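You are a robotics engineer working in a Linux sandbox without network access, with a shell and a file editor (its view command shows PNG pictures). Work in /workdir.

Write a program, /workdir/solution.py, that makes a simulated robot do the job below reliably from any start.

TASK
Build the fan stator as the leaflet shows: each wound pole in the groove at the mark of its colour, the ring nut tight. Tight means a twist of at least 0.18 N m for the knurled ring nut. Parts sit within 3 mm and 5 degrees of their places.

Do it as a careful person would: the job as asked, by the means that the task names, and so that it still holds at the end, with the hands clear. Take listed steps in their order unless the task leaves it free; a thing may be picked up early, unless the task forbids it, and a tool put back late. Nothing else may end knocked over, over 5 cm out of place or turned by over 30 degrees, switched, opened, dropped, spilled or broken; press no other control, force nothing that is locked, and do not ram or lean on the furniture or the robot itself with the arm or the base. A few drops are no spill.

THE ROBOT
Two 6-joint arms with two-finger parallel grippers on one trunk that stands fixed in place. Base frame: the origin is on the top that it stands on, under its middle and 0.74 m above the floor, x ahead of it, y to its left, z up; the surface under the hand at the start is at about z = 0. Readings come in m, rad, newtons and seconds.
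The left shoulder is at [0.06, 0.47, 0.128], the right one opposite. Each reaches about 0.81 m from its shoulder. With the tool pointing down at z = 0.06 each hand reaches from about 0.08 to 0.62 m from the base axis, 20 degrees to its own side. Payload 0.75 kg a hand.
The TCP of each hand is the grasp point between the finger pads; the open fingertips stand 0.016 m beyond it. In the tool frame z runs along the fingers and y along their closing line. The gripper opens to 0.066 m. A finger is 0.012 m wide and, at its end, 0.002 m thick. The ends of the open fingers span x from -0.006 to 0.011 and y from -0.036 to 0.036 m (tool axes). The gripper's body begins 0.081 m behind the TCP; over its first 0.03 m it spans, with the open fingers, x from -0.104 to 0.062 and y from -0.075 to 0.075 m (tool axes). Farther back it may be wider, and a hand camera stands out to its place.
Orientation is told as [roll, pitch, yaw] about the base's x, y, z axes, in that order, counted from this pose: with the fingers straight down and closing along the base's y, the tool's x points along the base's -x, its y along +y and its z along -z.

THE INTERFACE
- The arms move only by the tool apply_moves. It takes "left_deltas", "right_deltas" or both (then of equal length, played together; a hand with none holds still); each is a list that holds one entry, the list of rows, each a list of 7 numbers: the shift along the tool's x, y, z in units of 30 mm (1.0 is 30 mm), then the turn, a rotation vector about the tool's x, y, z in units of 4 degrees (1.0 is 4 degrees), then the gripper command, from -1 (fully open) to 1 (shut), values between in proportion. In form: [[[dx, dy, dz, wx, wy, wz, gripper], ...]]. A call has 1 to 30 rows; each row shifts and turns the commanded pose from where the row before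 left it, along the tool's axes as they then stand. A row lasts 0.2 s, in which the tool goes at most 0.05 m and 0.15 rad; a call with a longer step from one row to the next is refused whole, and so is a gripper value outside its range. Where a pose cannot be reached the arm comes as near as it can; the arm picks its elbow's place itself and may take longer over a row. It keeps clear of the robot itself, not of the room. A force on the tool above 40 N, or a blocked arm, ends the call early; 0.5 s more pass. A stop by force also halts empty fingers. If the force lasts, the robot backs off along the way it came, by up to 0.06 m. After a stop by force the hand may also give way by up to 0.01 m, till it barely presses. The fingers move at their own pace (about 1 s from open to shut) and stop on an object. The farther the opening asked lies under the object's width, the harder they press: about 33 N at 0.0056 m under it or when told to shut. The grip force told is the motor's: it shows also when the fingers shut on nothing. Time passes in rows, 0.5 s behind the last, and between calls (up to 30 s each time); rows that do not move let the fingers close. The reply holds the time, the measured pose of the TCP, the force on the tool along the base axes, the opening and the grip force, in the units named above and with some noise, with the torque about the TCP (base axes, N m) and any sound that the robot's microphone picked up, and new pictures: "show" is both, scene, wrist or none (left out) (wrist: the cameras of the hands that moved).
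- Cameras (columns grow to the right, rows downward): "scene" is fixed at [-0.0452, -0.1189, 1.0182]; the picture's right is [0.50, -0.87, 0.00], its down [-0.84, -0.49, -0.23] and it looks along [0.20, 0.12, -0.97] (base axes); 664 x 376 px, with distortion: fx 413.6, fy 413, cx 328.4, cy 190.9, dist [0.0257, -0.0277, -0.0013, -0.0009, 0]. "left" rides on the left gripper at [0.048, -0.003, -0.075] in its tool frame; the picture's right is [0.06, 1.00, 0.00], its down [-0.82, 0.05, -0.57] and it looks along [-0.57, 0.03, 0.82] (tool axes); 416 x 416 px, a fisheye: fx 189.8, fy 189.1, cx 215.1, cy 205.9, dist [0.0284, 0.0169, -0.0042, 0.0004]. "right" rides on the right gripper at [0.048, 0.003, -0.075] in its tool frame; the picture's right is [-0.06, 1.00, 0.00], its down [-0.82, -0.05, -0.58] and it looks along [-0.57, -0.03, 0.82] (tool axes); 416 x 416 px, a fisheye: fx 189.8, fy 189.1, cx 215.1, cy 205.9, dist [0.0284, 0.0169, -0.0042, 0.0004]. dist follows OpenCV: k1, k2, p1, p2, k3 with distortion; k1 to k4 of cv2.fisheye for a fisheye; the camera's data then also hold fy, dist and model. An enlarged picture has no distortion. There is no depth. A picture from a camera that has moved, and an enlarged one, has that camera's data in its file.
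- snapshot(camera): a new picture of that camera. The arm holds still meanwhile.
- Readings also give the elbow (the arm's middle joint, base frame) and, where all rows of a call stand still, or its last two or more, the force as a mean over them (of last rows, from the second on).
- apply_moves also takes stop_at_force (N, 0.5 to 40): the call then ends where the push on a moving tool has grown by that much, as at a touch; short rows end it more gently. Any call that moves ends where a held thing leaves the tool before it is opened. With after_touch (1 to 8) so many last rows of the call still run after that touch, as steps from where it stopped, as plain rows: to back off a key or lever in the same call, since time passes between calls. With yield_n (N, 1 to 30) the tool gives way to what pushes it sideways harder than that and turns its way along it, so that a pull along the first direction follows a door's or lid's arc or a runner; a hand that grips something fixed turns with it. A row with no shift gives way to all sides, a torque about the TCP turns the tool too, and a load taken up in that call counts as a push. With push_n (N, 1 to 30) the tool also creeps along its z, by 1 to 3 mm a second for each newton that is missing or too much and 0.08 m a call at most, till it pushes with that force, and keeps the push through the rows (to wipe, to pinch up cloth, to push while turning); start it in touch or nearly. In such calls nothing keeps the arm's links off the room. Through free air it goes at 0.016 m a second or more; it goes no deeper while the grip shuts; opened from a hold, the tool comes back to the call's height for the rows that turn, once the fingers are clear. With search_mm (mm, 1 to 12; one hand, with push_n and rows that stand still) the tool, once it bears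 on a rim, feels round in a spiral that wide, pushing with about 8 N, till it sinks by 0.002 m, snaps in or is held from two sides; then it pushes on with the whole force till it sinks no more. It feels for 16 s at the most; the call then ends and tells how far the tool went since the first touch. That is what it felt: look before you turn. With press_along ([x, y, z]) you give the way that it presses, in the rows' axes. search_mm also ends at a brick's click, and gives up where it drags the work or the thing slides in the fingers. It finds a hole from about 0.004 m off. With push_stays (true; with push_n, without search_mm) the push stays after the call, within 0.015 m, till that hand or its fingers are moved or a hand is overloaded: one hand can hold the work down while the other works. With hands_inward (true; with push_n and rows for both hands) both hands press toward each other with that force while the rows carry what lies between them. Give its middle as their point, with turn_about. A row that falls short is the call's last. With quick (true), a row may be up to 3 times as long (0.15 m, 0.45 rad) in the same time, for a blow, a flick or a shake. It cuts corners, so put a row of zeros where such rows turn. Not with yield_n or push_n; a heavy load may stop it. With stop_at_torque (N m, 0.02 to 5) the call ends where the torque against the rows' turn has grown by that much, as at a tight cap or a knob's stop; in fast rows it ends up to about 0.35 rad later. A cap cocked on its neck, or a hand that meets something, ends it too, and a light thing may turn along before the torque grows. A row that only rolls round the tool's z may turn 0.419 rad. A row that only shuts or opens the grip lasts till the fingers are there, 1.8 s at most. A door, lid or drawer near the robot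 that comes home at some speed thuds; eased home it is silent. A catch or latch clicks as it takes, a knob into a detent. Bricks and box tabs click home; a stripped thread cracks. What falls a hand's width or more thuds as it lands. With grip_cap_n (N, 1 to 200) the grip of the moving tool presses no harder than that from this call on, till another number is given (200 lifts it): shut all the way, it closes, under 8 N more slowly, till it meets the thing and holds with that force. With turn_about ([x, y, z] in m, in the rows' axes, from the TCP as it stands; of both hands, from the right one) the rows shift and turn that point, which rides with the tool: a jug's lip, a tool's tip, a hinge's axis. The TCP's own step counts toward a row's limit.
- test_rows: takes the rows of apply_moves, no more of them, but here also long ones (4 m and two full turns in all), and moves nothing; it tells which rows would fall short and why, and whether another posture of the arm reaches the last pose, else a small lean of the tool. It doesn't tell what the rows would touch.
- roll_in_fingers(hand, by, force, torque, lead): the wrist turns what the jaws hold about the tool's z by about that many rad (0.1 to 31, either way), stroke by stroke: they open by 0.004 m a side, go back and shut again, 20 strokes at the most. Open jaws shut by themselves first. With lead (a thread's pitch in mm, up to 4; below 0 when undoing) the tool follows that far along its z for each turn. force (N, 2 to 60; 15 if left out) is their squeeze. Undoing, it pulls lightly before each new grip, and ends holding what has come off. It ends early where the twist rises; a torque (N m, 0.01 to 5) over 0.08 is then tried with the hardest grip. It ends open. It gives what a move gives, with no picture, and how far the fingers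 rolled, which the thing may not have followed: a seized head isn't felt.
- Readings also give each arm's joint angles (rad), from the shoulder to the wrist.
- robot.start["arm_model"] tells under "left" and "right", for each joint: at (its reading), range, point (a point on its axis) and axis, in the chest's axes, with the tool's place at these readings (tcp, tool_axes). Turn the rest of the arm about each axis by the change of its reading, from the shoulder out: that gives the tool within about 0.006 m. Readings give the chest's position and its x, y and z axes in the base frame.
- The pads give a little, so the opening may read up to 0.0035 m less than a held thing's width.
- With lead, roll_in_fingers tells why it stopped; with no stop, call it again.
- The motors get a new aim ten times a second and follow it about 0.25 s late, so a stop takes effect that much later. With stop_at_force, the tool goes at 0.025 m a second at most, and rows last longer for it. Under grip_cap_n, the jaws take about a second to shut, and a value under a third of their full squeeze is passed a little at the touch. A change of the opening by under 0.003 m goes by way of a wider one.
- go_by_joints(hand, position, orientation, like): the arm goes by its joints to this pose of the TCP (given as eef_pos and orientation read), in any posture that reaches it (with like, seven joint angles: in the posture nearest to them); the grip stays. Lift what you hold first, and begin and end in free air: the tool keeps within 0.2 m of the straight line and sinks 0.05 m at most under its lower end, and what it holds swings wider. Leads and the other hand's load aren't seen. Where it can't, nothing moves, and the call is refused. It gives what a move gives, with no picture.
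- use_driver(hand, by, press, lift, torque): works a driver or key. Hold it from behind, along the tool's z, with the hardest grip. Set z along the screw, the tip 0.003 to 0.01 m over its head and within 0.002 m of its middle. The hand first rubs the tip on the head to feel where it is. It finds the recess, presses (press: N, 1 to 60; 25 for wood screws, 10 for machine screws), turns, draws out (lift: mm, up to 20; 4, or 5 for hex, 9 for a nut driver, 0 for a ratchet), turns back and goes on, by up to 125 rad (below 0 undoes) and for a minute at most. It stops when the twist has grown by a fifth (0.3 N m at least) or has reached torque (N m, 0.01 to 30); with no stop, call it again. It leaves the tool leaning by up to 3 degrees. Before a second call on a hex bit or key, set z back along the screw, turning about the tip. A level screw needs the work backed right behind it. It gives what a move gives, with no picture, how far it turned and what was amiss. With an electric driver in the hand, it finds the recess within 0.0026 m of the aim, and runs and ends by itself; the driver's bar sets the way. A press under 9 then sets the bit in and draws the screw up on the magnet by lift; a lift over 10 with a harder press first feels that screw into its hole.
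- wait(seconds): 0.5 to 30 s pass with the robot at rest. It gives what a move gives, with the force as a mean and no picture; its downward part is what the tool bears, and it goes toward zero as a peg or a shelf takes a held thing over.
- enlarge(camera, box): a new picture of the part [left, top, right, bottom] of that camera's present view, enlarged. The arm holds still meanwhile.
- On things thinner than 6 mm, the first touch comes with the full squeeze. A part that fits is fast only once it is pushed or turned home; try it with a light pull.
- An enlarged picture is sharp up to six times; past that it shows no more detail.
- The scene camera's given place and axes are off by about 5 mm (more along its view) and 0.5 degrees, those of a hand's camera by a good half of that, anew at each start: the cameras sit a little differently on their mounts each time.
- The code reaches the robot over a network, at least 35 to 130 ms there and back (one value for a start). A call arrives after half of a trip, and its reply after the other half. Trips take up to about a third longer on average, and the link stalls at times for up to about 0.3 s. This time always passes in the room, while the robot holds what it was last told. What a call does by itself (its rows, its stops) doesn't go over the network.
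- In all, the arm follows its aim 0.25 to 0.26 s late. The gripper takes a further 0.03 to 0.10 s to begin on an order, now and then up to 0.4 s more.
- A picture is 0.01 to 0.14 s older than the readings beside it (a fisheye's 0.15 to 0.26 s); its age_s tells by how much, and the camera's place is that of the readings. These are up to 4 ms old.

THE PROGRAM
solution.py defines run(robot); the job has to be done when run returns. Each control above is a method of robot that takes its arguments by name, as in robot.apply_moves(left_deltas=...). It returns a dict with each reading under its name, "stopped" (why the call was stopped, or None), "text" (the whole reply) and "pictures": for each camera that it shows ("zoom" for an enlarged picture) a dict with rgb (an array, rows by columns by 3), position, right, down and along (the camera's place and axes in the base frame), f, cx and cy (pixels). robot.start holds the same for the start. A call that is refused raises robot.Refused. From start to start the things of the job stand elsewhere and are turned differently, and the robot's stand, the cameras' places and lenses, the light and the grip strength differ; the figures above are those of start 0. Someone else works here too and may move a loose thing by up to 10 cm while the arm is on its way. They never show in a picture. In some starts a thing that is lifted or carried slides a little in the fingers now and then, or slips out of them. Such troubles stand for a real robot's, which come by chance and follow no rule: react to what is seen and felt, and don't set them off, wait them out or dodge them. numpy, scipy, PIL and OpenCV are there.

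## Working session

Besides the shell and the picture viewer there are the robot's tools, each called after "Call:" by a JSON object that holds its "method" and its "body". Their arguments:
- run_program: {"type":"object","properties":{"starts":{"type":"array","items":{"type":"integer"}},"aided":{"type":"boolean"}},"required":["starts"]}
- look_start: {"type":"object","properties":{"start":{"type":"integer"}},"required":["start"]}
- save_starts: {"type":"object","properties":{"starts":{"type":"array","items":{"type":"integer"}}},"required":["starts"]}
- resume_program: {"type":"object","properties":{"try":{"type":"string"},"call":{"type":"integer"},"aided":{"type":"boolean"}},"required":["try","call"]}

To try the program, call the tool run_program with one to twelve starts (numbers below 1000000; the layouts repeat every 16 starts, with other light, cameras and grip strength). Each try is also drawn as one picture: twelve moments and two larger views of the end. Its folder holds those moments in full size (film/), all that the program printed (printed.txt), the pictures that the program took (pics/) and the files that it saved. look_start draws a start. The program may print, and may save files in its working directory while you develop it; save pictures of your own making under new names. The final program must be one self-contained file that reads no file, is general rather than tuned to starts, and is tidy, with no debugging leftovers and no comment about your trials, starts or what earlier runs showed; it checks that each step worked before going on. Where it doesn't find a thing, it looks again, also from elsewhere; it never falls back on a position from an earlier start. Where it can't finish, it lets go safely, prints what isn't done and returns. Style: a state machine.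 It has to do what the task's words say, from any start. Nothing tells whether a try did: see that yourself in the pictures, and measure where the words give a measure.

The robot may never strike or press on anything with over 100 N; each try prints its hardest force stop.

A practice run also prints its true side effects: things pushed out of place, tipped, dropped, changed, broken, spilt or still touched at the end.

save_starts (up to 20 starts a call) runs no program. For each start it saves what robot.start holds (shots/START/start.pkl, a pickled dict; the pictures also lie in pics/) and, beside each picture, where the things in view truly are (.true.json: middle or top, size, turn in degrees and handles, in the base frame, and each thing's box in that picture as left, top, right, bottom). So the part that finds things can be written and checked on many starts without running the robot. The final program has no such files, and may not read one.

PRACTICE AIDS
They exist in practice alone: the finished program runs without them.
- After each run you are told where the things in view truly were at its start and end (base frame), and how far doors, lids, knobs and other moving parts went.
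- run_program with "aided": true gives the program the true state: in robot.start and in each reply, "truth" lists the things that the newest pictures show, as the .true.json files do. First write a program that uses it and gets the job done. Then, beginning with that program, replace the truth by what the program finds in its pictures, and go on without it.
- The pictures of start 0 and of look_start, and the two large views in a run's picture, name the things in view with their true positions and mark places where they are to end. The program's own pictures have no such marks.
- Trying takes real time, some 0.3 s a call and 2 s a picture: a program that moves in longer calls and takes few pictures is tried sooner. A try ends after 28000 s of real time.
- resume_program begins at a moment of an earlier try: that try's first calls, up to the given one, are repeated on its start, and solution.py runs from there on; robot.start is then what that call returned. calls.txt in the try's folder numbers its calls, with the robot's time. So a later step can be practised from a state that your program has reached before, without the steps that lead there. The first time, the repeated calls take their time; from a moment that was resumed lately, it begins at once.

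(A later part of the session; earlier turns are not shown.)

View /tmp/m.png

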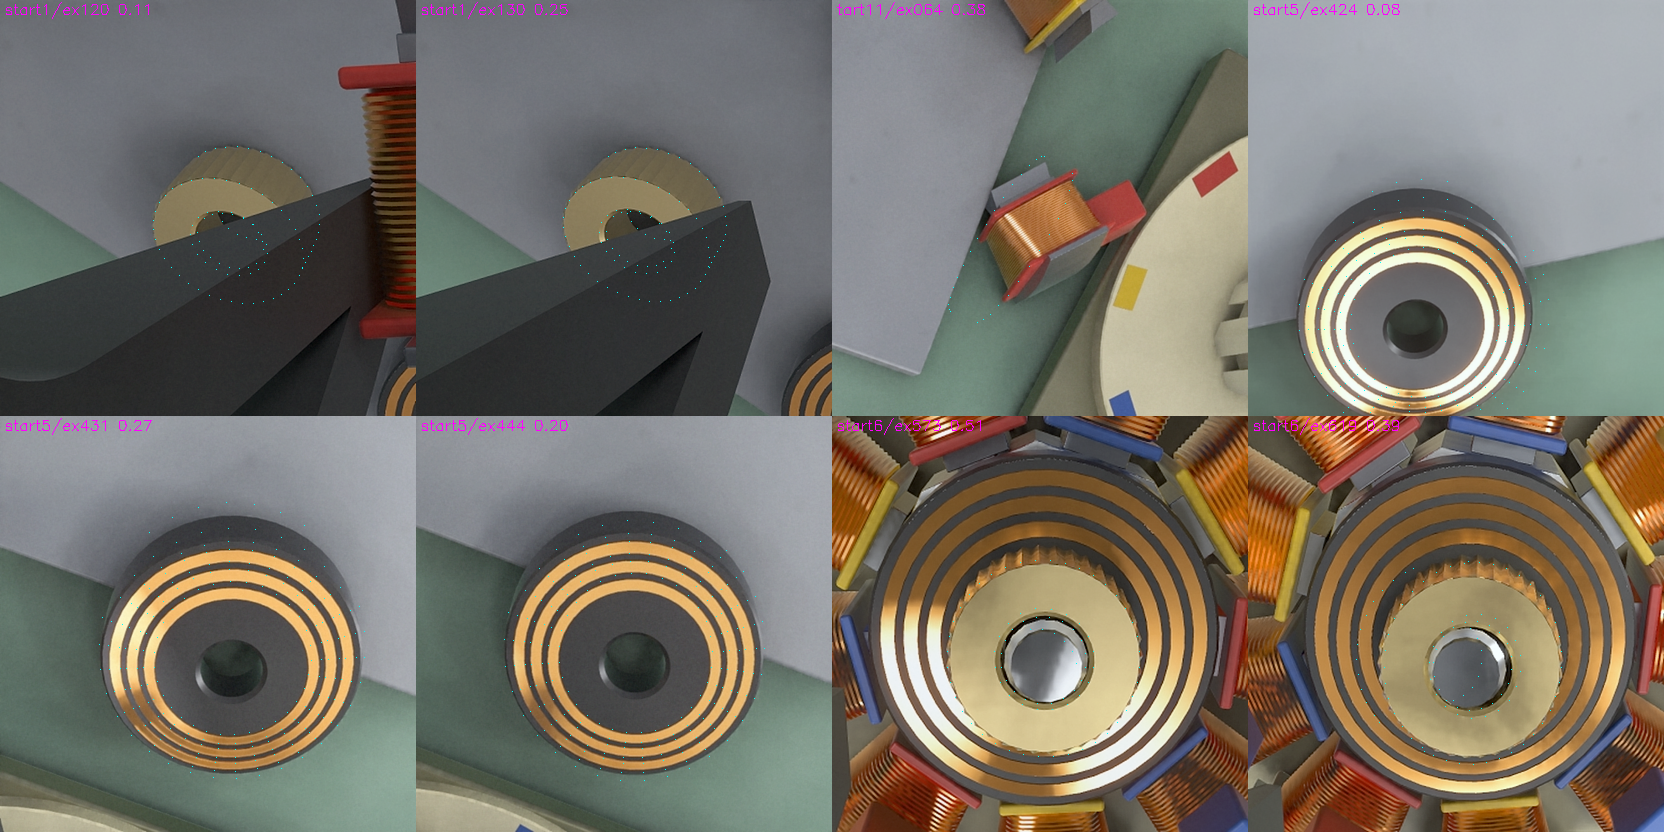

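```bash
cd /workdir && ls src dev && wc -l src/* && cat src/a_geometry.py src/b_shapes.py src/c_camera.py
```

```text
dev:
__pycache__
an1.py
ba.py
base.py
build.py
cal1.py
cal2.py
col1.py
col2.py
data1.py
drawlay.py
drive.py
ed.py
fit.py
fithub.py
fithub2.py
fitpole.py
harness.py
k1.py
k2.py
k3.py
layouts.py
ld.py
lib.py
m1.py
mont.py
off.py
plot.py
show.py
state_x1.pkl
stub.py
t1.py
t_ex.py
t_load.py
t_mast.py
t_pins.py
t_plan.py
t_pole.py
t_round.py
t_valley.py
t_why.py
v_ex.py
walls.py
x1.py
x10.py
x2.py
x3.py
x4.py
x5.py
x6.py
x7.py
x8.py
x9.py

src:
a_geometry.py
b_shapes.py
c_camera.py
d_finders.py
e_arm.py
f_calibration.py
g_bench.py
h_lookout.py
i_planner.py
m_job.py
    86 src/a_geometry.py
   171 src/b_shapes.py
   217 src/c_camera.py
   162 src/d_finders.py
   245 src/e_arm.py
    32 src/f_calibration.py
   218 src/g_bench.py
   229 src/h_lookout.py
   232 src/i_planner.py
   544 src/m_job.py
  2136 total
import collections
import contextlib
import functools
import itertools

import cv2
import numpy as np
from scipy.optimize import least_squares
from scipy.spatial import ConvexHull
from scipy.spatial.transform import Rotation

MM = 0.001
DEG = np.pi / 180
X, Y, Z = np.eye(3)
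TOOL_DOWN = np.diag([-1.0, 1.0, -1.0])


# ---------------------------------------------------------------- poses

def turn(vector):
    return cv2.Rodrigues(np.asarray(vector, float))[0]


def turn_vector(matrix):
    return Rotation.from_matrix(matrix).as_rotvec()


def pose(rotation=np.eye(3), position=(0, 0, 0)):
    out = np.eye(4)
    out[:3, :3], out[:3, 3] = rotation, position
    return out


def shift(vector):
    return pose(position=vector)


def inverse(frame):
    return pose(frame[:3, :3].T, -frame[:3, :3].T @ frame[:3, 3])


def apply(frame, points):
    return np.asarray(points) @ frame[:3, :3].T + frame[:3, 3]


def nudged(frame, step, pivot=(0, 0, 0)):
    """The frame shifted by step[:3] and turned by step[3:] about its own point pivot."""
    rotation = turn(step[3:]) @ frame[:3, :3]
    return pose(rotation, apply(frame, pivot) + step[:3] - rotation @ pivot)


def difference(goal, frame, pivot=(0, 0, 0)):
    """The step for which nudged(frame, step, pivot) is the goal."""
    return np.r_[apply(goal, pivot) - apply(frame, pivot), turn_vector(goal[:3, :3] @ frame[:3, :3].T)]


def norm(vectors):
    return np.linalg.norm(vectors, axis=-1)


def unit(vectors):
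    return vectors / np.maximum(norm(vectors), 1e-12)[..., None]


def heading(angle):
    return np.array([np.cos(angle), np.sin(angle), 0.0])


def wrapped(angle):
    return (angle + np.pi) % (2 * np.pi) - np.pi


def swing(start, end):
    """The smallest rotation that takes one direction to another."""
    axis = np.cross(start, end)
    return turn(unit(axis) * np.arctan2(norm(axis), start @ end))


def raster(count, cell):
    """A square of points round the origin, in the plane of x and y."""
    steps = (np.arange(count) - (count - 1) / 2) * cell
    return np.stack(np.meshgrid(steps, steps, [0.0]), -1)[:, :, 0]


def tool_down(yaw, position):
    return pose(turn(Z * yaw) @ TOOL_DOWN, position)
# ---------------------------------------------------------------- shapes of the parts

NOTHING, STEEL, PLASTIC, COPPER, CREAM, RED, YELLOW, BLUE, BLACK, BRASS, TRACK, TIN = range(12)


class Shape:
    """A union of convex solids, each given by its corners in mm and its material."""

    def __init__(self, solids, spacing=0.8):
        planes, owners, edges = [], [], []
        for index, (corners, _) in enumerate(solids):
            hull = ConvexHull(np.asarray(corners, float))
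            faces = np.unique(hull.equations.round(5), axis=0)
            planes.append(faces)
            owners += [index] * len(faces)
            for i, j in ((i, j) for i, near in enumerate(hull.neighbors) for j in near if i < j):
                first, second = hull.equations[[i, j], :3]
                if first @ second < 0.99999:
                    a, b = hull.points[np.intersect1d(hull.simplices[i], hull.simplices[j])]
                    count = max(1, round(norm(b - a) / spacing))
                    edges += [np.r_[(a + (b - a) * (k + 0.5) / count) * MM, unit(b - a), first, second, index]
                              for k in range(count)]
        planes, edges = np.vstack(planes), np.array(edges)
        self.normals, self.offsets = planes[:, :3].astype(np.float32), planes[:, 3] * MM
        self.first_plane = np.searchsorted(owners, np.arange(len(solids)))
        self.materials = np.array([material for _, material in solids])
        self.solids = [np.asarray(corners, float) * MM for corners, _ in solids]
        self.corners = np.vstack(self.solids)
        self.centre = (self.corners.min(0) + self.corners.max(0)) / 2
        self.radius = norm(self.corners - self.centre).max()
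        self.points, self.tangents, self.left, self.right = np.split(edges[:, :12], 4, axis=1)
        self.owners = edges[:, 12].astype(int)

    def cast(self, eye, directions):
        """Distance to the first solid along each ray from the eye, and that solid's number or -1."""
        slope = self.normals @ directions.T.astype(np.float32)
        slope[slope == 0] = 1e-9
        reach = -(self.normals @ eye + self.offsets).astype(np.float32)[:, None] / slope
        entries, exits = np.where(slope < 0, reach, 0), np.where(slope > 0, reach, 9)
        distance, solid = np.full(len(directions), 9.0), np.full(len(directions), -1)
        for index, (a, b) in enumerate(zip(self.first_plane, np.r_[self.first_plane[1:], len(slope)])):
            entry = entries[a:b].max(0)
            hit = (entry < exits[a:b].min(0)) & (entry < distance)
            distance[hit], solid[hit] = entry[hit], index
        return distance, solid

    def gap(self, points):
        """How far points lie outside the shape at least; below zero inside it."""
        gaps = norm(points - self.centre) - self.radius
        near = gaps < 45 * MM
        if near.any():
            heights = points[near].astype(np.float32) @ self.normals.T + self.offsets.astype(np.float32)
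            gaps[near] = np.maximum.reduceat(heights, self.first_plane, axis=1).min(1)
        return gaps

    def material_of(self, solid):
        return np.where(solid < 0, NOTHING, self.materials[solid])

    def outline(self, eye, wanted):
        """Edge points seen from the eye: place, direction across, foreshortening, material behind and ahead."""
        sight = unit(self.points - eye)
        front_left, front_right = (sight * self.left).sum(1) < 0, (sight * self.right).sum(1) < 0
        sharp = (self.left * self.right).sum(1) < 0.75
        across = np.cross(sight, self.tangents)
        chosen = wanted & ((front_left ^ front_right) | (front_left & front_right & sharp)) & (norm(across) > 0.2)
        points, across, lengths, owners = self.points[chosen], unit(across[chosen]), norm(across[chosen]), self.owners[chosen]
        depth = norm(points - eye)
        (d0, s0), (d1, s1) = (self.cast(eye, unit(points + side * across - eye)) for side in (-0.15 * MM, 0.15 * MM))
        m0, m1 = self.material_of(s0), self.material_of(s1)
        seen = (np.minimum(d0, d1) > depth - 1.2 * MM) & ((s0 == owners) | (s1 == owners))
        crease = ((m0 == STEEL) | (m0 == BRASS)) & ((s0 == s1) | (np.abs(d0 - d1) > 3 * MM))
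        keep = seen & ((m0 != m1) | crease)
        return points[keep], across[keep], lengths[keep], m0[keep], m1[keep]


def prism(polygon, bottom, top):
    return np.array([(x, y, z) for z in (bottom, top) for x, y in polygon], float)


def mirrored(half):
    return list(half) + [(x, -y) for x, y in half]


def circle(radius, count=32):
    return [radius * heading(2 * np.pi * k / count)[:2] for k in range(count)]


def block(near, far, half_width, bottom, top, bevel=0.0):
    corners = prism(mirrored([(near, half_width), (far, half_width)]), bottom, top)
    inward = np.sign(corners.mean(0) - corners) * bevel
    return np.vstack([corners + inward * (1 - axis) for axis in (X, Y, Z)]) if bevel else corners


def winding(x, half_width, bottom, top, radius):
    arc = [(radius * np.cos(a), radius * np.sin(a)) for a in np.linspace(0, np.pi / 2, 4)]
    return [(x, side * (half_width - radius + dy), z)
            for dy, dz in arc for side in (1, -1) for z in (top - radius + dz, bottom + radius - dz)]


# The hub's frame stands on the bench under the shaft; its x points at a red mark.
GROOVES = 9
PITCH = 2 * np.pi / GROOVES
MARKS = (RED, YELLOW, BLUE)
PLATE_TOP, DISC_TOP, HUB_TOP, SHAFT_TOP = 12 * MM, 18 * MM, 43 * MM, 68 * MM
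MARK_RADIUS = 64.25 * MM


def hub_solids():
    corner = np.tan(PITCH / 2)
    flank = np.array([(20.15, 4.97, 0), (26.0, 3.11, 0), (26.0, 26.0 * corner, 0)])
    tooth = np.vstack([flank, flank[:2] * (1, -1, 1) @ turn(Z * PITCH).T])[:, :2]
    turns = [turn(Z * PITCH * k).T for k in range(GROOVES)]
    core = [(np.array([20.15, 20.15 * corner, 0]) @ t)[:2] for t in turns]
    return ([(prism(circle(69.05, 48), 12, 18), CREAM), (prism(core, 18, 43), STEEL),
             (np.vstack([prism(circle(5.95, 16), 43, 67), prism(circle(5.03, 16), 43, 68)]), STEEL)]
            + [(prism(tooth, 18, 43) @ t, STEEL) for t in turns]
            + [(block(59.7, 68.8, 7, 17.9, 18.1) @ t, MARKS[k % 3]) for k, t in enumerate(turns)])


# A pole's frame is that of the hub turned to its groove and raised to the disc: x runs from dovetail to shoe.
def pole_solids():
    return [(prism(mirrored([(20.5, 4.5), (26.6, 2.5)]), 4.85, 24.9), STEEL),
            (block(26.6, 29.15, 5, 4.85, 24.9), STEEL),
            (block(29.15, 31.55, 8.9, 0, 29.7, 0.5), PLASTIC),
            (winding(31.55, 8, 2, 28, 2.5) + winding(52.2, 12.4, 2, 28, 2.5), COPPER),
            (block(52.2, 54.45, 13.9, 0, 29.7, 0.5), PLASTIC),
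            (block(40.7, 54.3, 5.9, 28, 45, 0.7), PLASTIC),
            (prism(mirrored([(54.45, 17), (56.2, 17), (58.0, 9), (58.7, 2)]), 4.85, 24.9), STEEL),
            *((prism(circle(1.35, 14), 44, 45.5) + (47.4, y, 0), TIN) for y in (-3, 3))]


DOVETAIL = np.array([23, 0, 5]) * MM


# The frames of ring and nut lie in the middle of their lower faces.
def ring_solids():
    bands = zip((25.2, 23.0, 21.7, 19.5, 18.2, 16.0), [TRACK, BLACK] * 3)
    return [(prism(circle(27), 0, 10), BLACK)] + [(prism(circle(radius), 5, 10.01 + 0.01 * layer), material)
                                                  for layer, (radius, material) in enumerate(bands)]


def nut_solids():
    section = [(6.2, 1), (7.2, 0), (13.9, 0), (13.9, 13), (7.2, 13), (6.2, 12)]
    return [([radius * heading((k + side) * 18 * DEG) + z * Z for radius, z in section for side in (0, 1)], BRASS)
            for k in range(20)]


@functools.lru_cache(32)
def fingers(opening, spacing=1e4):
    """The shape of both fingers, in a frame between their tips."""
    corners = np.array([(-5.1, 0, 0), (5.1, 0.3, 0), (-5.1, 1.5, 0), (5.1, 1.5, 0), (-20.7, 4.5, -46), (20.7, 4.5, -46),
                        (-16.1, 15.4, -46), (16.1, 15.4, -46)]) + Y * opening / 2 / MM
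    return Shape([(corners * (1, side, 1), BLACK) for side in (1, -1)], spacing)


def turned_over(shape):
    """The motion that takes a round part onto itself with its faces swapped."""
    return pose(turn(X * np.pi), 2 * shape.centre)


def slab(near, far, half_width, bottom, top):
    return Shape([(block(near, far, half_width, bottom, top), NOTHING)], 1e4)


HUB, POLE = Shape(hub_solids(), 1.5), Shape(pole_solids(), 0.7)
HUB_CORE = Shape([(prism(circle(26.3, 18), 18, 42.5), STEEL), (prism(circle(5.9, 12), 42, 68), STEEL)], 1e4)
RING, NUT = Shape(ring_solids(), 4.0), Shape(nut_solids(), 2.0)
# A part goes by its telling colour.
SHAPES = {RED: POLE, YELLOW: POLE, BLUE: POLE, COPPER: RING, BRASS: NUT}
NAMES = {RED: "red pole", YELLOW: "yellow pole", BLUE: "blue pole", COPPER: "connection ring", BRASS: "ring nut"}
LEAFLET_STEPS = [RED] * 3 + [YELLOW] * 3 + [BLUE] * 3 + [COPPER, BRASS]
# ---------------------------------------------------------------- pictures

TABLE_TINT = np.array([0.79, 1.0, 0.88])
# Tints are red - green and green - blue, as shares of the brightness, and how much lighter than its ground it is.
COLOUR = {NOTHING: (-0.02, 0.01, 0), STEEL: (0, 0, 0), BLACK: (0, 0, 0), CREAM: (0.01, 0.065, 0), BRASS: (0.04, 0.11, 0),
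          COPPER: (0.21, 0.15, 0), RED: (0.35, 0.01, 0), YELLOW: (0.08, 0.26, 0), BLUE: (-0.09, -0.23, 0),
          TRACK: (0.08, 0.06, 0.1), TIN: (0, 0.02, 0)}
# Middle and half width of the hue in degrees, and the least strength of the tint.
HUES = {RED: (0, 13, 0.13), COPPER: (36, 22, 0.10), YELLOW: (75, 15, 0.14), BLUE: (248, 18, 0.12),
        BRASS: (75, 22, 0.05)}


class View:
    """One picture, white-balanced, with its lens and the camera's frame."""

    def __init__(self, picture, gains, frame):
        self.rgb = np.asarray(picture["rgb"], np.float32) * np.float32(gains)
        self.frame = frame
        self.focus = np.array([picture["f"], picture.get("fy", picture["f"])])
        self.middle = np.array([picture["cx"], picture["cy"]])
        self.model, self.dist = picture.get("model"), np.array(picture.get("dist", ()), float)
        self.size = np.array(self.rgb.shape[1::-1])
        smooth = cv2.GaussianBlur(self.rgb, (0, 0), 0.7)
        red, green, blue = cv2.split(smooth)
        total = red + green + blue + 20
        self.chroma = cv2.merge([(red - green) / total, (green - blue) / total])
        self.light = np.log(smooth + 15)
        self.tint = np.dstack([self.chroma, 0.2 * self.light[..., 0]])

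    def share(self, material):
        """For each pixel, from 0 to 1, how much it has the colour of this material."""
        if material == BLACK:
            light = self.light.mean(2)
            return np.clip((np.percentile(light, 75) - light - 0.35) / 0.2, 0, 1) * np.float32(norm(self.chroma) < 0.1)
        middle, half, least = HUES[material]
        strength, hue = cv2.cartToPolar(*cv2.split(self.chroma), angleInDegrees=True)
        off = np.abs((hue - middle + 180) % 360 - 180)
        return np.clip(0.5 + (half - off) / 6, 0, 1) * np.clip(0.5 + (strength / least - 1) * 2, 0, 1)

    def pixels(self, points):
        """Where points, given in the camera's frame, show in the picture."""
        if self.model == "fisheye":
            radius = norm(points[..., :2])
            angle = np.arctan2(radius, points[..., 2])
            bent = angle * np.polyval(np.r_[self.dist[::-1], 1], angle ** 2)
            flat = points[..., :2] * (bent / np.maximum(radius, 1e-9))[..., None]
        else:
            flat = points[..., :2] / np.maximum(points[..., 2:], 1e-4)
            if self.model == "radial":
                square = np.minimum((flat ** 2).sum(-1, keepdims=True), 1.5)
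                flat = flat * (1 + self.dist[0] * square + self.dist[1] * square ** 2)
        return flat * self.focus + self.middle

    def project(self, points):
        return self.pixels(apply(inverse(self.frame), points))

    def inside(self, pixels, margin=0):
        return ((pixels >= margin) & (pixels <= self.size - 1 - margin)).all(-1)

    def ray(self, pixel):
        """The direction, in the base frame, in which a pixel looks."""
        flat = np.zeros(2)
        for _ in range(12):
            angle = norm(flat)
            direction = np.r_[unit(flat) * np.sin(angle), np.cos(angle)]
            flat = flat + 0.7 * (pixel - self.pixels(direction)) / self.focus
        return self.frame[:3, :3] @ direction


def sample(image, pixels):
    return cv2.remap(image, pixels.astype(np.float32), None, cv2.INTER_LINEAR, borderMode=cv2.BORDER_REPLICATE)


def camera_frame(picture):
    axes = np.array([picture["right"], picture["down"], picture["along"]]).T
    return pose(Rotation.from_matrix(axes).as_matrix(), picture["position"])


def facing(direction):
    """A camera's axes when it is swung to look along this direction."""
    return swing(Z, unit(direction))


class Eye:
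    """A camera of the robot; its colours are balanced on the green bench."""

    def __init__(self, robot, name):
        self.robot, self.name = robot, name
        self.gains, self.bench_pixels = np.ones(3), 2000
        self.place = camera_frame(robot.start["pictures"][name])
        self.balance(robot.start["pictures"][name])
        self.lens = View(robot.start["pictures"][name], self.gains, self.place)

    @property
    def camera(self):
        return self.place

    def balance(self, picture):
        rgb = np.asarray(picture["rgb"], float).reshape(-1, 3)
        red, green, blue = rgb.T
        bench = rgb[(green > 1.12 * red) & (green > 1.02 * blue) & (green > 40) & (green < 230)]
        if len(bench) > self.bench_pixels:
            self.gains, self.bench_pixels = TABLE_TINT / np.median(bench / bench[:, 1:2], axis=0), len(bench)

    def screens(self):
        """Shapes, with their poses in the camera's frame, that always stand in this camera's way."""
        return []

    def snapshot(self):
        picture = self.robot.snapshot(camera=self.name)["pictures"][self.name]
        self.balance(picture)
        return View(picture, self.gains, self.camera)

    def close_up(self, point, radius):
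        """An enlarged picture of the ball round the point, or None where the camera can't see it."""
        middle = apply(inverse(self.camera), point)
        if middle[2] < 0.55 * norm(middle) or not self.lens.inside(self.lens.pixels(middle)):
            return None
        rim = self.lens.pixels(middle + radius * np.array([X, Y, -X, -Y]) @ facing(middle).T)
        half = int(np.clip(np.ptp(rim, axis=0).max() / 2, 35, 150))
        left, top = np.clip((rim.min(0) + rim.max(0)) / 2, half, self.lens.size - half).astype(int) - half
        box = [int(left), int(top), int(left + 2 * half), int(top + 2 * half)]
        return View(self.robot.enlarge(camera=self.name, box=box)["pictures"]["zoom"], self.gains, self.camera)


class Fit:
    """Lays a shape's edges over those of an enlarged picture; poses are in the camera's frame."""

    def __init__(self, view, shape, colour=RED, screens=()):
        self.view, self.shape, self.screens = view, shape, screens
        self.tints = np.array([COLOUR[colour if m == PLASTIC else m] for m in range(len(COLOUR) + 1)], np.float32)

    def edges(self, frame):
        """Visible edge points with their pixels, normals, expected change of tint and weights."""
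        view, shape = self.view, self.shape
        wanted = view.inside(view.pixels(apply(frame, shape.points)), 3)
        points, across, lengths, behind, ahead = shape.outline(inverse(frame)[:3, 3], wanted)
        placed = apply(frame, points)
        free = np.ones(len(points), bool)
        for screen, place in self.screens:
            for side in (-0.5 * MM, 0.5 * MM):
                rays = unit(apply(frame, points + side * across)) @ place[:3, :3]
                free &= screen.cast(inverse(place)[:3, 3], rays)[0] > norm(placed) + 0.5 * MM
        pixels = view.pixels(placed)
        along = np.cross(unit(placed), across @ frame[:3, :3].T)
        normals = unit(view.pixels(placed + 1e-4 * along) - pixels)[:, ::-1] * (1, -1)
        normals *= np.sign(((view.pixels(apply(frame, points + 1e-4 * across)) - pixels) * normals).sum(1))[:, None]
        return points[free], pixels[free], normals[free], (self.tints[ahead] - self.tints[behind])[free], lengths[free]

    def response(self, pixels, normals, change, offsets, width):
        """How well the picture shows each edge at each offset along its normal, about 1 for a clear one."""
        steps = np.arange(offsets[0] - width, offsets[-1] + width + 0.01, 0.5)
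        line = pixels[:, None] + normals[:, None] * steps[:, None]
        aside = normals[:, None, ::-1] * (1.2, -1.2)
        count = round(2 * width)

        def contrast(image):
            total = np.cumsum(sum(sample(image, line + k * aside) for k in (-1, 0, 1)) / 3, axis=1)
            total = np.concatenate([0 * total[:, :1], total], axis=1)
            ahead = total[:, 2 * count + 1:] - total[:, count + 1:-count]
            return (ahead - total[:, count:-count - 1] + total[:, :-2 * count - 1]) / count

        size = norm(change)
        tinted = (contrast(self.view.tint) * unit(change)[:, None]).sum(2) / np.maximum(size, 0.05)[:, None]
        plain = norm(contrast(self.view.light)) / 0.5
        return np.where(size[:, None] > 0.12, np.maximum(tinted, 0), plain)

    def scan(self, frame, moves, width):
        """For each shift of the pose, how much of its edges the picture shows, blurred to this width in pixels."""
        edges = self.edges(frame)
        if len(edges[0]) < 20:
            return np.zeros(len(moves))
        every = max(1, len(edges[0]) // 350)
        points, _, normals, change, lengths = (column[::every] for column in edges)
        at, half = self.view.pixels(apply(frame, points)[:, None] + moves), normals[:, None] * width
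        size = norm(change)[:, None]
        tinted = ((sample(self.view.tint, at + half) - sample(self.view.tint, at - half)) * change[:, None]).sum(2)
        plain = norm(sample(self.view.light, at + half) - sample(self.view.light, at - half)) / 0.5
        return every * lengths @ (np.where(size > 0.12, tinted / np.maximum(size, 0.05) ** 2, plain).clip(0, 0.8) - 0.1)

    def slide(self, frame, reach):
        """The pose moved across the picture, by at most reach, to where most edges agree."""
        span = reach * self.view.focus[0] / apply(frame, self.shape.centre)[2]
        count = int(min(span / 1.5, 15)) + 1
        moves = raster(2 * count + 1, reach / count).reshape(-1, 3)
        score = self.scan(frame, moves, max(1.5, span / count))
        return shift(moves[np.argmax(score - 0.05 * (score.max() + 1) * (norm(moves) / reach) ** 2)]) @ frame

    def refine(self, frame, reaches=(6, 4, 2.5, 2, 1.5), slack=(0.01, 0.2), pivot=None):
        """Robust least squares on the edges; slack says how far (m, rad) the first guess may be off at the pivot."""
        first, centre = frame, self.shape.centre if pivot is None else pivot
        prior = np.repeat(1 / np.array(slack), 3) * 3
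        self.quality = self.evidence = 0.0
        for reach in reaches:
            points, pixels, normals, change, lengths = self.edges(frame)
            if len(points) < 20:
                return frame
            offsets = np.arange(-2 * reach - 1, 2 * reach + 1.01) / 2
            response = self.response(pixels, normals, change, offsets, min(round(reach + 0.9) / 2, 3))
            best = 1 + np.argmax((np.sqrt(response) * np.exp(-0.25 * (offsets / reach) ** 2))[:, 1:-1], axis=1)
            before, peak, after = (response[np.arange(len(best)), best + k] for k in (-1, 0, 1))
            found = offsets[best] + np.clip(0.25 * (before - after) / np.minimum(before - 2 * peak + after, -1e-6), -0.5, 0.5)
            strength = np.clip((peak - 0.06) / 0.3, 0, 1) * (peak >= np.maximum(before, after))
            targets = pixels + normals * found[:, None]
            for _ in range(4):
                placed = apply(frame, points)
                miss = ((targets - self.view.pixels(placed)) * normals).sum(1)
                pull = np.c_[normals, -(normals * placed[:, :2]).sum(1) / placed[:, 2]] * self.view.focus[0] / placed[:, 2:]
                jacobian = np.c_[pull, np.cross(placed - apply(frame, centre), pull)]
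                weight = lengths * strength / (1 + (miss / (0.3 * reach)) ** 2)
                weighted = jacobian.T * weight
                step = np.linalg.solve(weighted @ jacobian + np.diag(prior ** 2),
                                       weighted @ miss + prior ** 2 * difference(first, frame, centre))
                frame = nudged(frame, step, centre)
            self.quality = np.average(strength * (np.abs(miss) < 0.67 * reach), weights=lengths)
            self.evidence = (self.quality - 0.1) * lengths.sum()
        return frame
```

```bash
cd /workdir && cat src/d_finders.py
```

```text
# ---------------------------------------------------------------- finding parts in a close picture

# Which way is up, in its own frame, for a pole that stands, lies on a side or lies on its shoe.
POLE_RESTS = unit(np.array([(0, 0, 1), (0.31, 0.95, 0), (0.31, -0.95, 0), (-1, 0, 0)]))


class PoleFinder:
    """Gives a pole's whole pose: outlines from all sides make the guesses, edges refine them."""
    CELLS, CELL, PLAY, DISTANCE = 30, 2 * MM, 4, 0.15

    def __init__(self, count=260):
        height = 1 - (2 * np.arange(count) + 1) / count
        around = np.arange(count) * np.pi * (3 - 5 ** 0.5)
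        self.sights = [facing(np.sqrt(1 - h * h) * heading(a) + h * Z) for h, a in zip(height, around)]
        rays = unit(raster(self.CELLS, self.CELL).reshape(-1, 3) + self.DISTANCE * Z)
        outlines = []
        for sight in self.sights:
            seen = POLE.material_of(POLE.cast(POLE.centre - self.DISTANCE * sight[:, 2], rays @ sight.T)[1])
            for material in (PLASTIC, COPPER):
                mask = (seen == material).astype(np.float32).reshape(self.CELLS, -1)
                outlines.append(cv2.GaussianBlur(mask, (0, 0), 0.5))
        self.outlines = np.array(outlines).reshape(count, -1)

    def guesses(self, view, shares, point):
        """Likely poses, in the camera's frame, of the pole whose middle is near the point."""
        plastic, copper = (cv2.GaussianBlur(s, (0, 0), 0.35 * self.CELL * view.focus[0] / point[2]) for s in shares)
        gains = cv2.merge([2.0 * plastic - 0.8 + 0.2 * copper, 1.6 * copper - 0.7 + 0.2 * plastic])
        grid = raster(self.CELLS + 2 * self.PLAY, self.CELL)
        turns = [facing(point) @ turn(Z * a) for a in np.arange(0, 360, 12) * DEG]
        scores = []
        for axes in turns:
            patch = sample(gains, view.pixels(point + grid @ axes.T))
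            windows = np.lib.stride_tricks.sliding_window_view(patch, (self.CELLS, self.CELLS), (0, 1))
            scores.append(self.outlines @ windows.reshape(-1, self.outlines.shape[1]).T)
        scores = np.array(scores)
        best, place = scores.max(2), scores.argmax(2)
        rotations = np.einsum("aij,bkj->abik", np.array(turns), np.array(self.sights))
        up = np.einsum("i,abij->abj", view.frame[2, :3], rotations)
        choices = [(np.where(up @ rest > np.cos(16 * DEG), best, -1e9).argmax(), rest) for rest in POLE_RESTS]
        free = np.where(up[..., 2] > -0.4, best, -1e9).ravel()
        for _ in range(4):
            index = free.argmax()
            choices.append((index, up.reshape(-1, 3)[index]))
            free[np.einsum("abij,ij->ab", rotations, rotations.reshape(-1, 3, 3)[index]).ravel() > 2.8] = -1e9
        frames = []
        for index, upward in choices:
            a, b = np.unravel_index(index, best.shape)
            if best[a, b] > 0.6 * best.max():
                row, column = np.array(divmod(place[a, b], 2 * self.PLAY + 1)) - self.PLAY
                middle = point + turns[a] @ np.array([column, row, 0]) * self.CELL
                frames.append(pose(rotations[a, b] @ swing(upward, up[a, b]), middle) @ shift(-POLE.centre))
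        return frames

    @staticmethod
    def agreement(view, shares, frame):
        """How well the plastic and the copper of a pole at this pose cover those of the picture, 0 to 1."""
        middle = apply(frame, POLE.centre)
        points = middle + raster(56, 1.05 * MM).reshape(-1, 3) @ facing(middle).T
        solid = POLE.cast(inverse(frame)[:3, 3], unit(points) @ frame[:3, :3])[1]
        near = cv2.dilate((solid >= 0).astype(np.uint8).reshape(56, 56), np.ones((7, 7))).ravel() > 0
        pixels = view.pixels(points)
        common = either = 0
        for material, share in zip((PLASTIC, COPPER), shares):
            drawn = (POLE.material_of(solid) == material)[near & view.inside(pixels)]
            shown = sample(share, pixels[None])[0][near & view.inside(pixels)]
            common, either = common + (drawn * shown).sum(), either + np.maximum(drawn, shown).sum()
        return common / max(either, 1)

    def find(self, view, colour, point, known=None):
        """The pose in the base frame, and its score, of the pole of this colour near the point."""
        shares, fit = (view.share(colour), view.share(COPPER)), Fit(view, POLE, colour)
        to_camera = inverse(view.frame)
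        middle = apply(to_camera, point)
        for radius in (36 * MM, 28 * MM):
            grid = middle + raster(40, radius / 20).reshape(-1, 3) @ facing(middle).T
            weight = sample(shares[0] + 0.5 * shares[1], view.pixels(grid)[None])[0] * (norm(grid - middle) < radius)
            if weight.sum() < 20:
                return None, 0.0
            middle = weight @ grid / weight.sum()
        frames = self.guesses(view, shares, middle)
        if known is not None:
            frames.append(fit.slide(to_camera @ known, 5 * MM))
        scale = view.focus[0] / middle[2] * MM
        found = []
        for frame in frames:
            frame = fit.refine(frame, np.maximum(np.array([3, 2.2, 1.6, 1.2, 0.9, 0.7, 0.5, 0.4]) * scale, 1.5))
            placed = view.frame @ frame
            lowest = apply(placed, POLE.corners)[:, 2].min()
            resting = (POLE_RESTS @ placed[2, :3]).max() > np.cos(6 * DEG)
            score = self.agreement(view, shares, frame) + 0.5 * fit.quality + 0.02 * resting
            found.append((score - 10 * max(0, -lowest - 6 * MM), len(found), placed))
        return max(found)[::-2] if found else (None, 0.0)


def find_round(view, shape, point, known=None):
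    """The pose in the base frame, and its score, of the ring or the nut near the point."""
    fit, to_camera = Fit(view, shape), inverse(view.frame)
    scale = view.focus[0] / apply(to_camera, point)[2] * MM
    leans = [(0, 1), (30, 6), (85, 8)] + [(150, 6), (180, 1)] * (shape is RING)
    guesses = [pose(turn(heading(2 * np.pi * k / count) * lean * DEG), point) @ shift(-shape.centre)
               for lean, count in leans for k in range(count)] + ([] if known is None else [known])
    if shape is NUT:
        coloured = cv2.dilate(view.share(BRASS) * np.float32(norm(view.chroma) < 0.21), np.ones((3, 3)))
    else:
        coloured = np.maximum(cv2.dilate(view.share(COPPER), np.ones((3, 3))), view.share(BLACK))
    body = shape.centre + 0.85 * (shape.corners - shape.centre)
    found = []
    for guess in guesses:
        frame = fit.slide(fit.slide(to_camera @ guess, 16 * MM), 3 * MM)
        frame = fit.refine(frame, np.maximum(np.array([1.6, 1.2, 0.9, 0.7, 0.5, 0.4]) * scale, 1.5), (0.01, 0.3))
        match = np.clip(2 * sample(coloured, view.pixels(apply(frame, body))[None]).mean() - 0.4, 0, 1)
        found.append((match * fit.evidence, match * fit.quality, view.frame @ frame))
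    _, score, frame = max(found, key=lambda entry: entry[0])
    if shape is NUT and frame[:3, 2] @ (Z if known is None else known[:3, 2] + 0.3 * Z) < 0:
        frame = frame @ turned_over(NUT)
    return frame, score


MARK_PLACES = np.array([heading(PITCH * k) * MARK_RADIUS + Z * DISC_TOP for k in range(GROOVES)])


def blobs(mask, least):
    _, _, stats, middles = cv2.connectedComponentsWithStats(mask.astype(np.uint8))
    return middles[1:][stats[1:, cv2.CC_STAT_AREA] >= least]


def guess_hub(view, around):
    """The rough pose in the base frame at which a ring of coloured marks shows best."""
    cell = 2 * MM
    grid = raster(300, cell) + (around[0], around[1], DISC_TOP)
    pixels = view.project(grid)
    visible = view.inside(pixels) & (apply(inverse(view.frame), grid)[..., 2] > 0)
    shares = [sample(view.share(colour), pixels) * np.float32(visible) for colour in MARKS]
    spots = [cv2.blur(cv2.dilate(s, np.ones((5, 5))), (3, 3)) - 2 * cv2.blur(s, (17, 17)) for s in shares]
    found = []
    for yaw in np.arange(0, 120, 4) * DEG:
        steps = np.round(MARK_PLACES @ turn(Z * yaw).T / cell).astype(int)
        score = sum(np.roll(spots[k % 3], (-y, -x), (0, 1)) for k, (x, y, _) in enumerate(steps))
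        found.append((score.max(), yaw, *grid.reshape(-1, 3)[score.argmax(), :2]))
    _, yaw, x, y = max(found)
    return pose(turn(Z * yaw), (x, y, 0))


def hub_by_marks(view, frame):
    """The hub's pose in the camera's frame, from a rough one and its coloured marks; None if too few show."""
    expected = view.pixels(apply(frame, MARK_PLACES))
    scale = view.focus[0] / frame[2, 3] * MM
    spots = [np.vstack([blobs(view.share(colour) > 0.5, 25 * scale ** 2), [(1e4, 1e4)]]) for colour in MARKS]
    best, matches = 0, []
    for move in (spot - expected[k] for k in range(GROOVES) for spot in spots[k % 3][:-1]):
        gaps = [norm(spots[k % 3] - expected[k] - move) / scale for k in range(GROOVES)]
        score = sum(max(0, 11 - gap.min()) for gap in gaps)
        if score > best and norm(move) < 60 * scale:
            best, matches = score, [(k, spots[k % 3][gap.argmin()]) for k, gap in enumerate(gaps) if gap.min() < 11]
    if len(matches) < 5:
        return None
    numbers, pixels = map(np.array, zip(*matches))

    def misses(step):
        return np.r_[(view.pixels(apply(nudged(frame, step), MARK_PLACES[numbers])) - pixels).ravel(), step * np.repeat([30, 8], 3)]

    return nudged(frame, least_squares(misses, np.zeros(6), loss="soft_l1", x_scale=0.01).x)
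```

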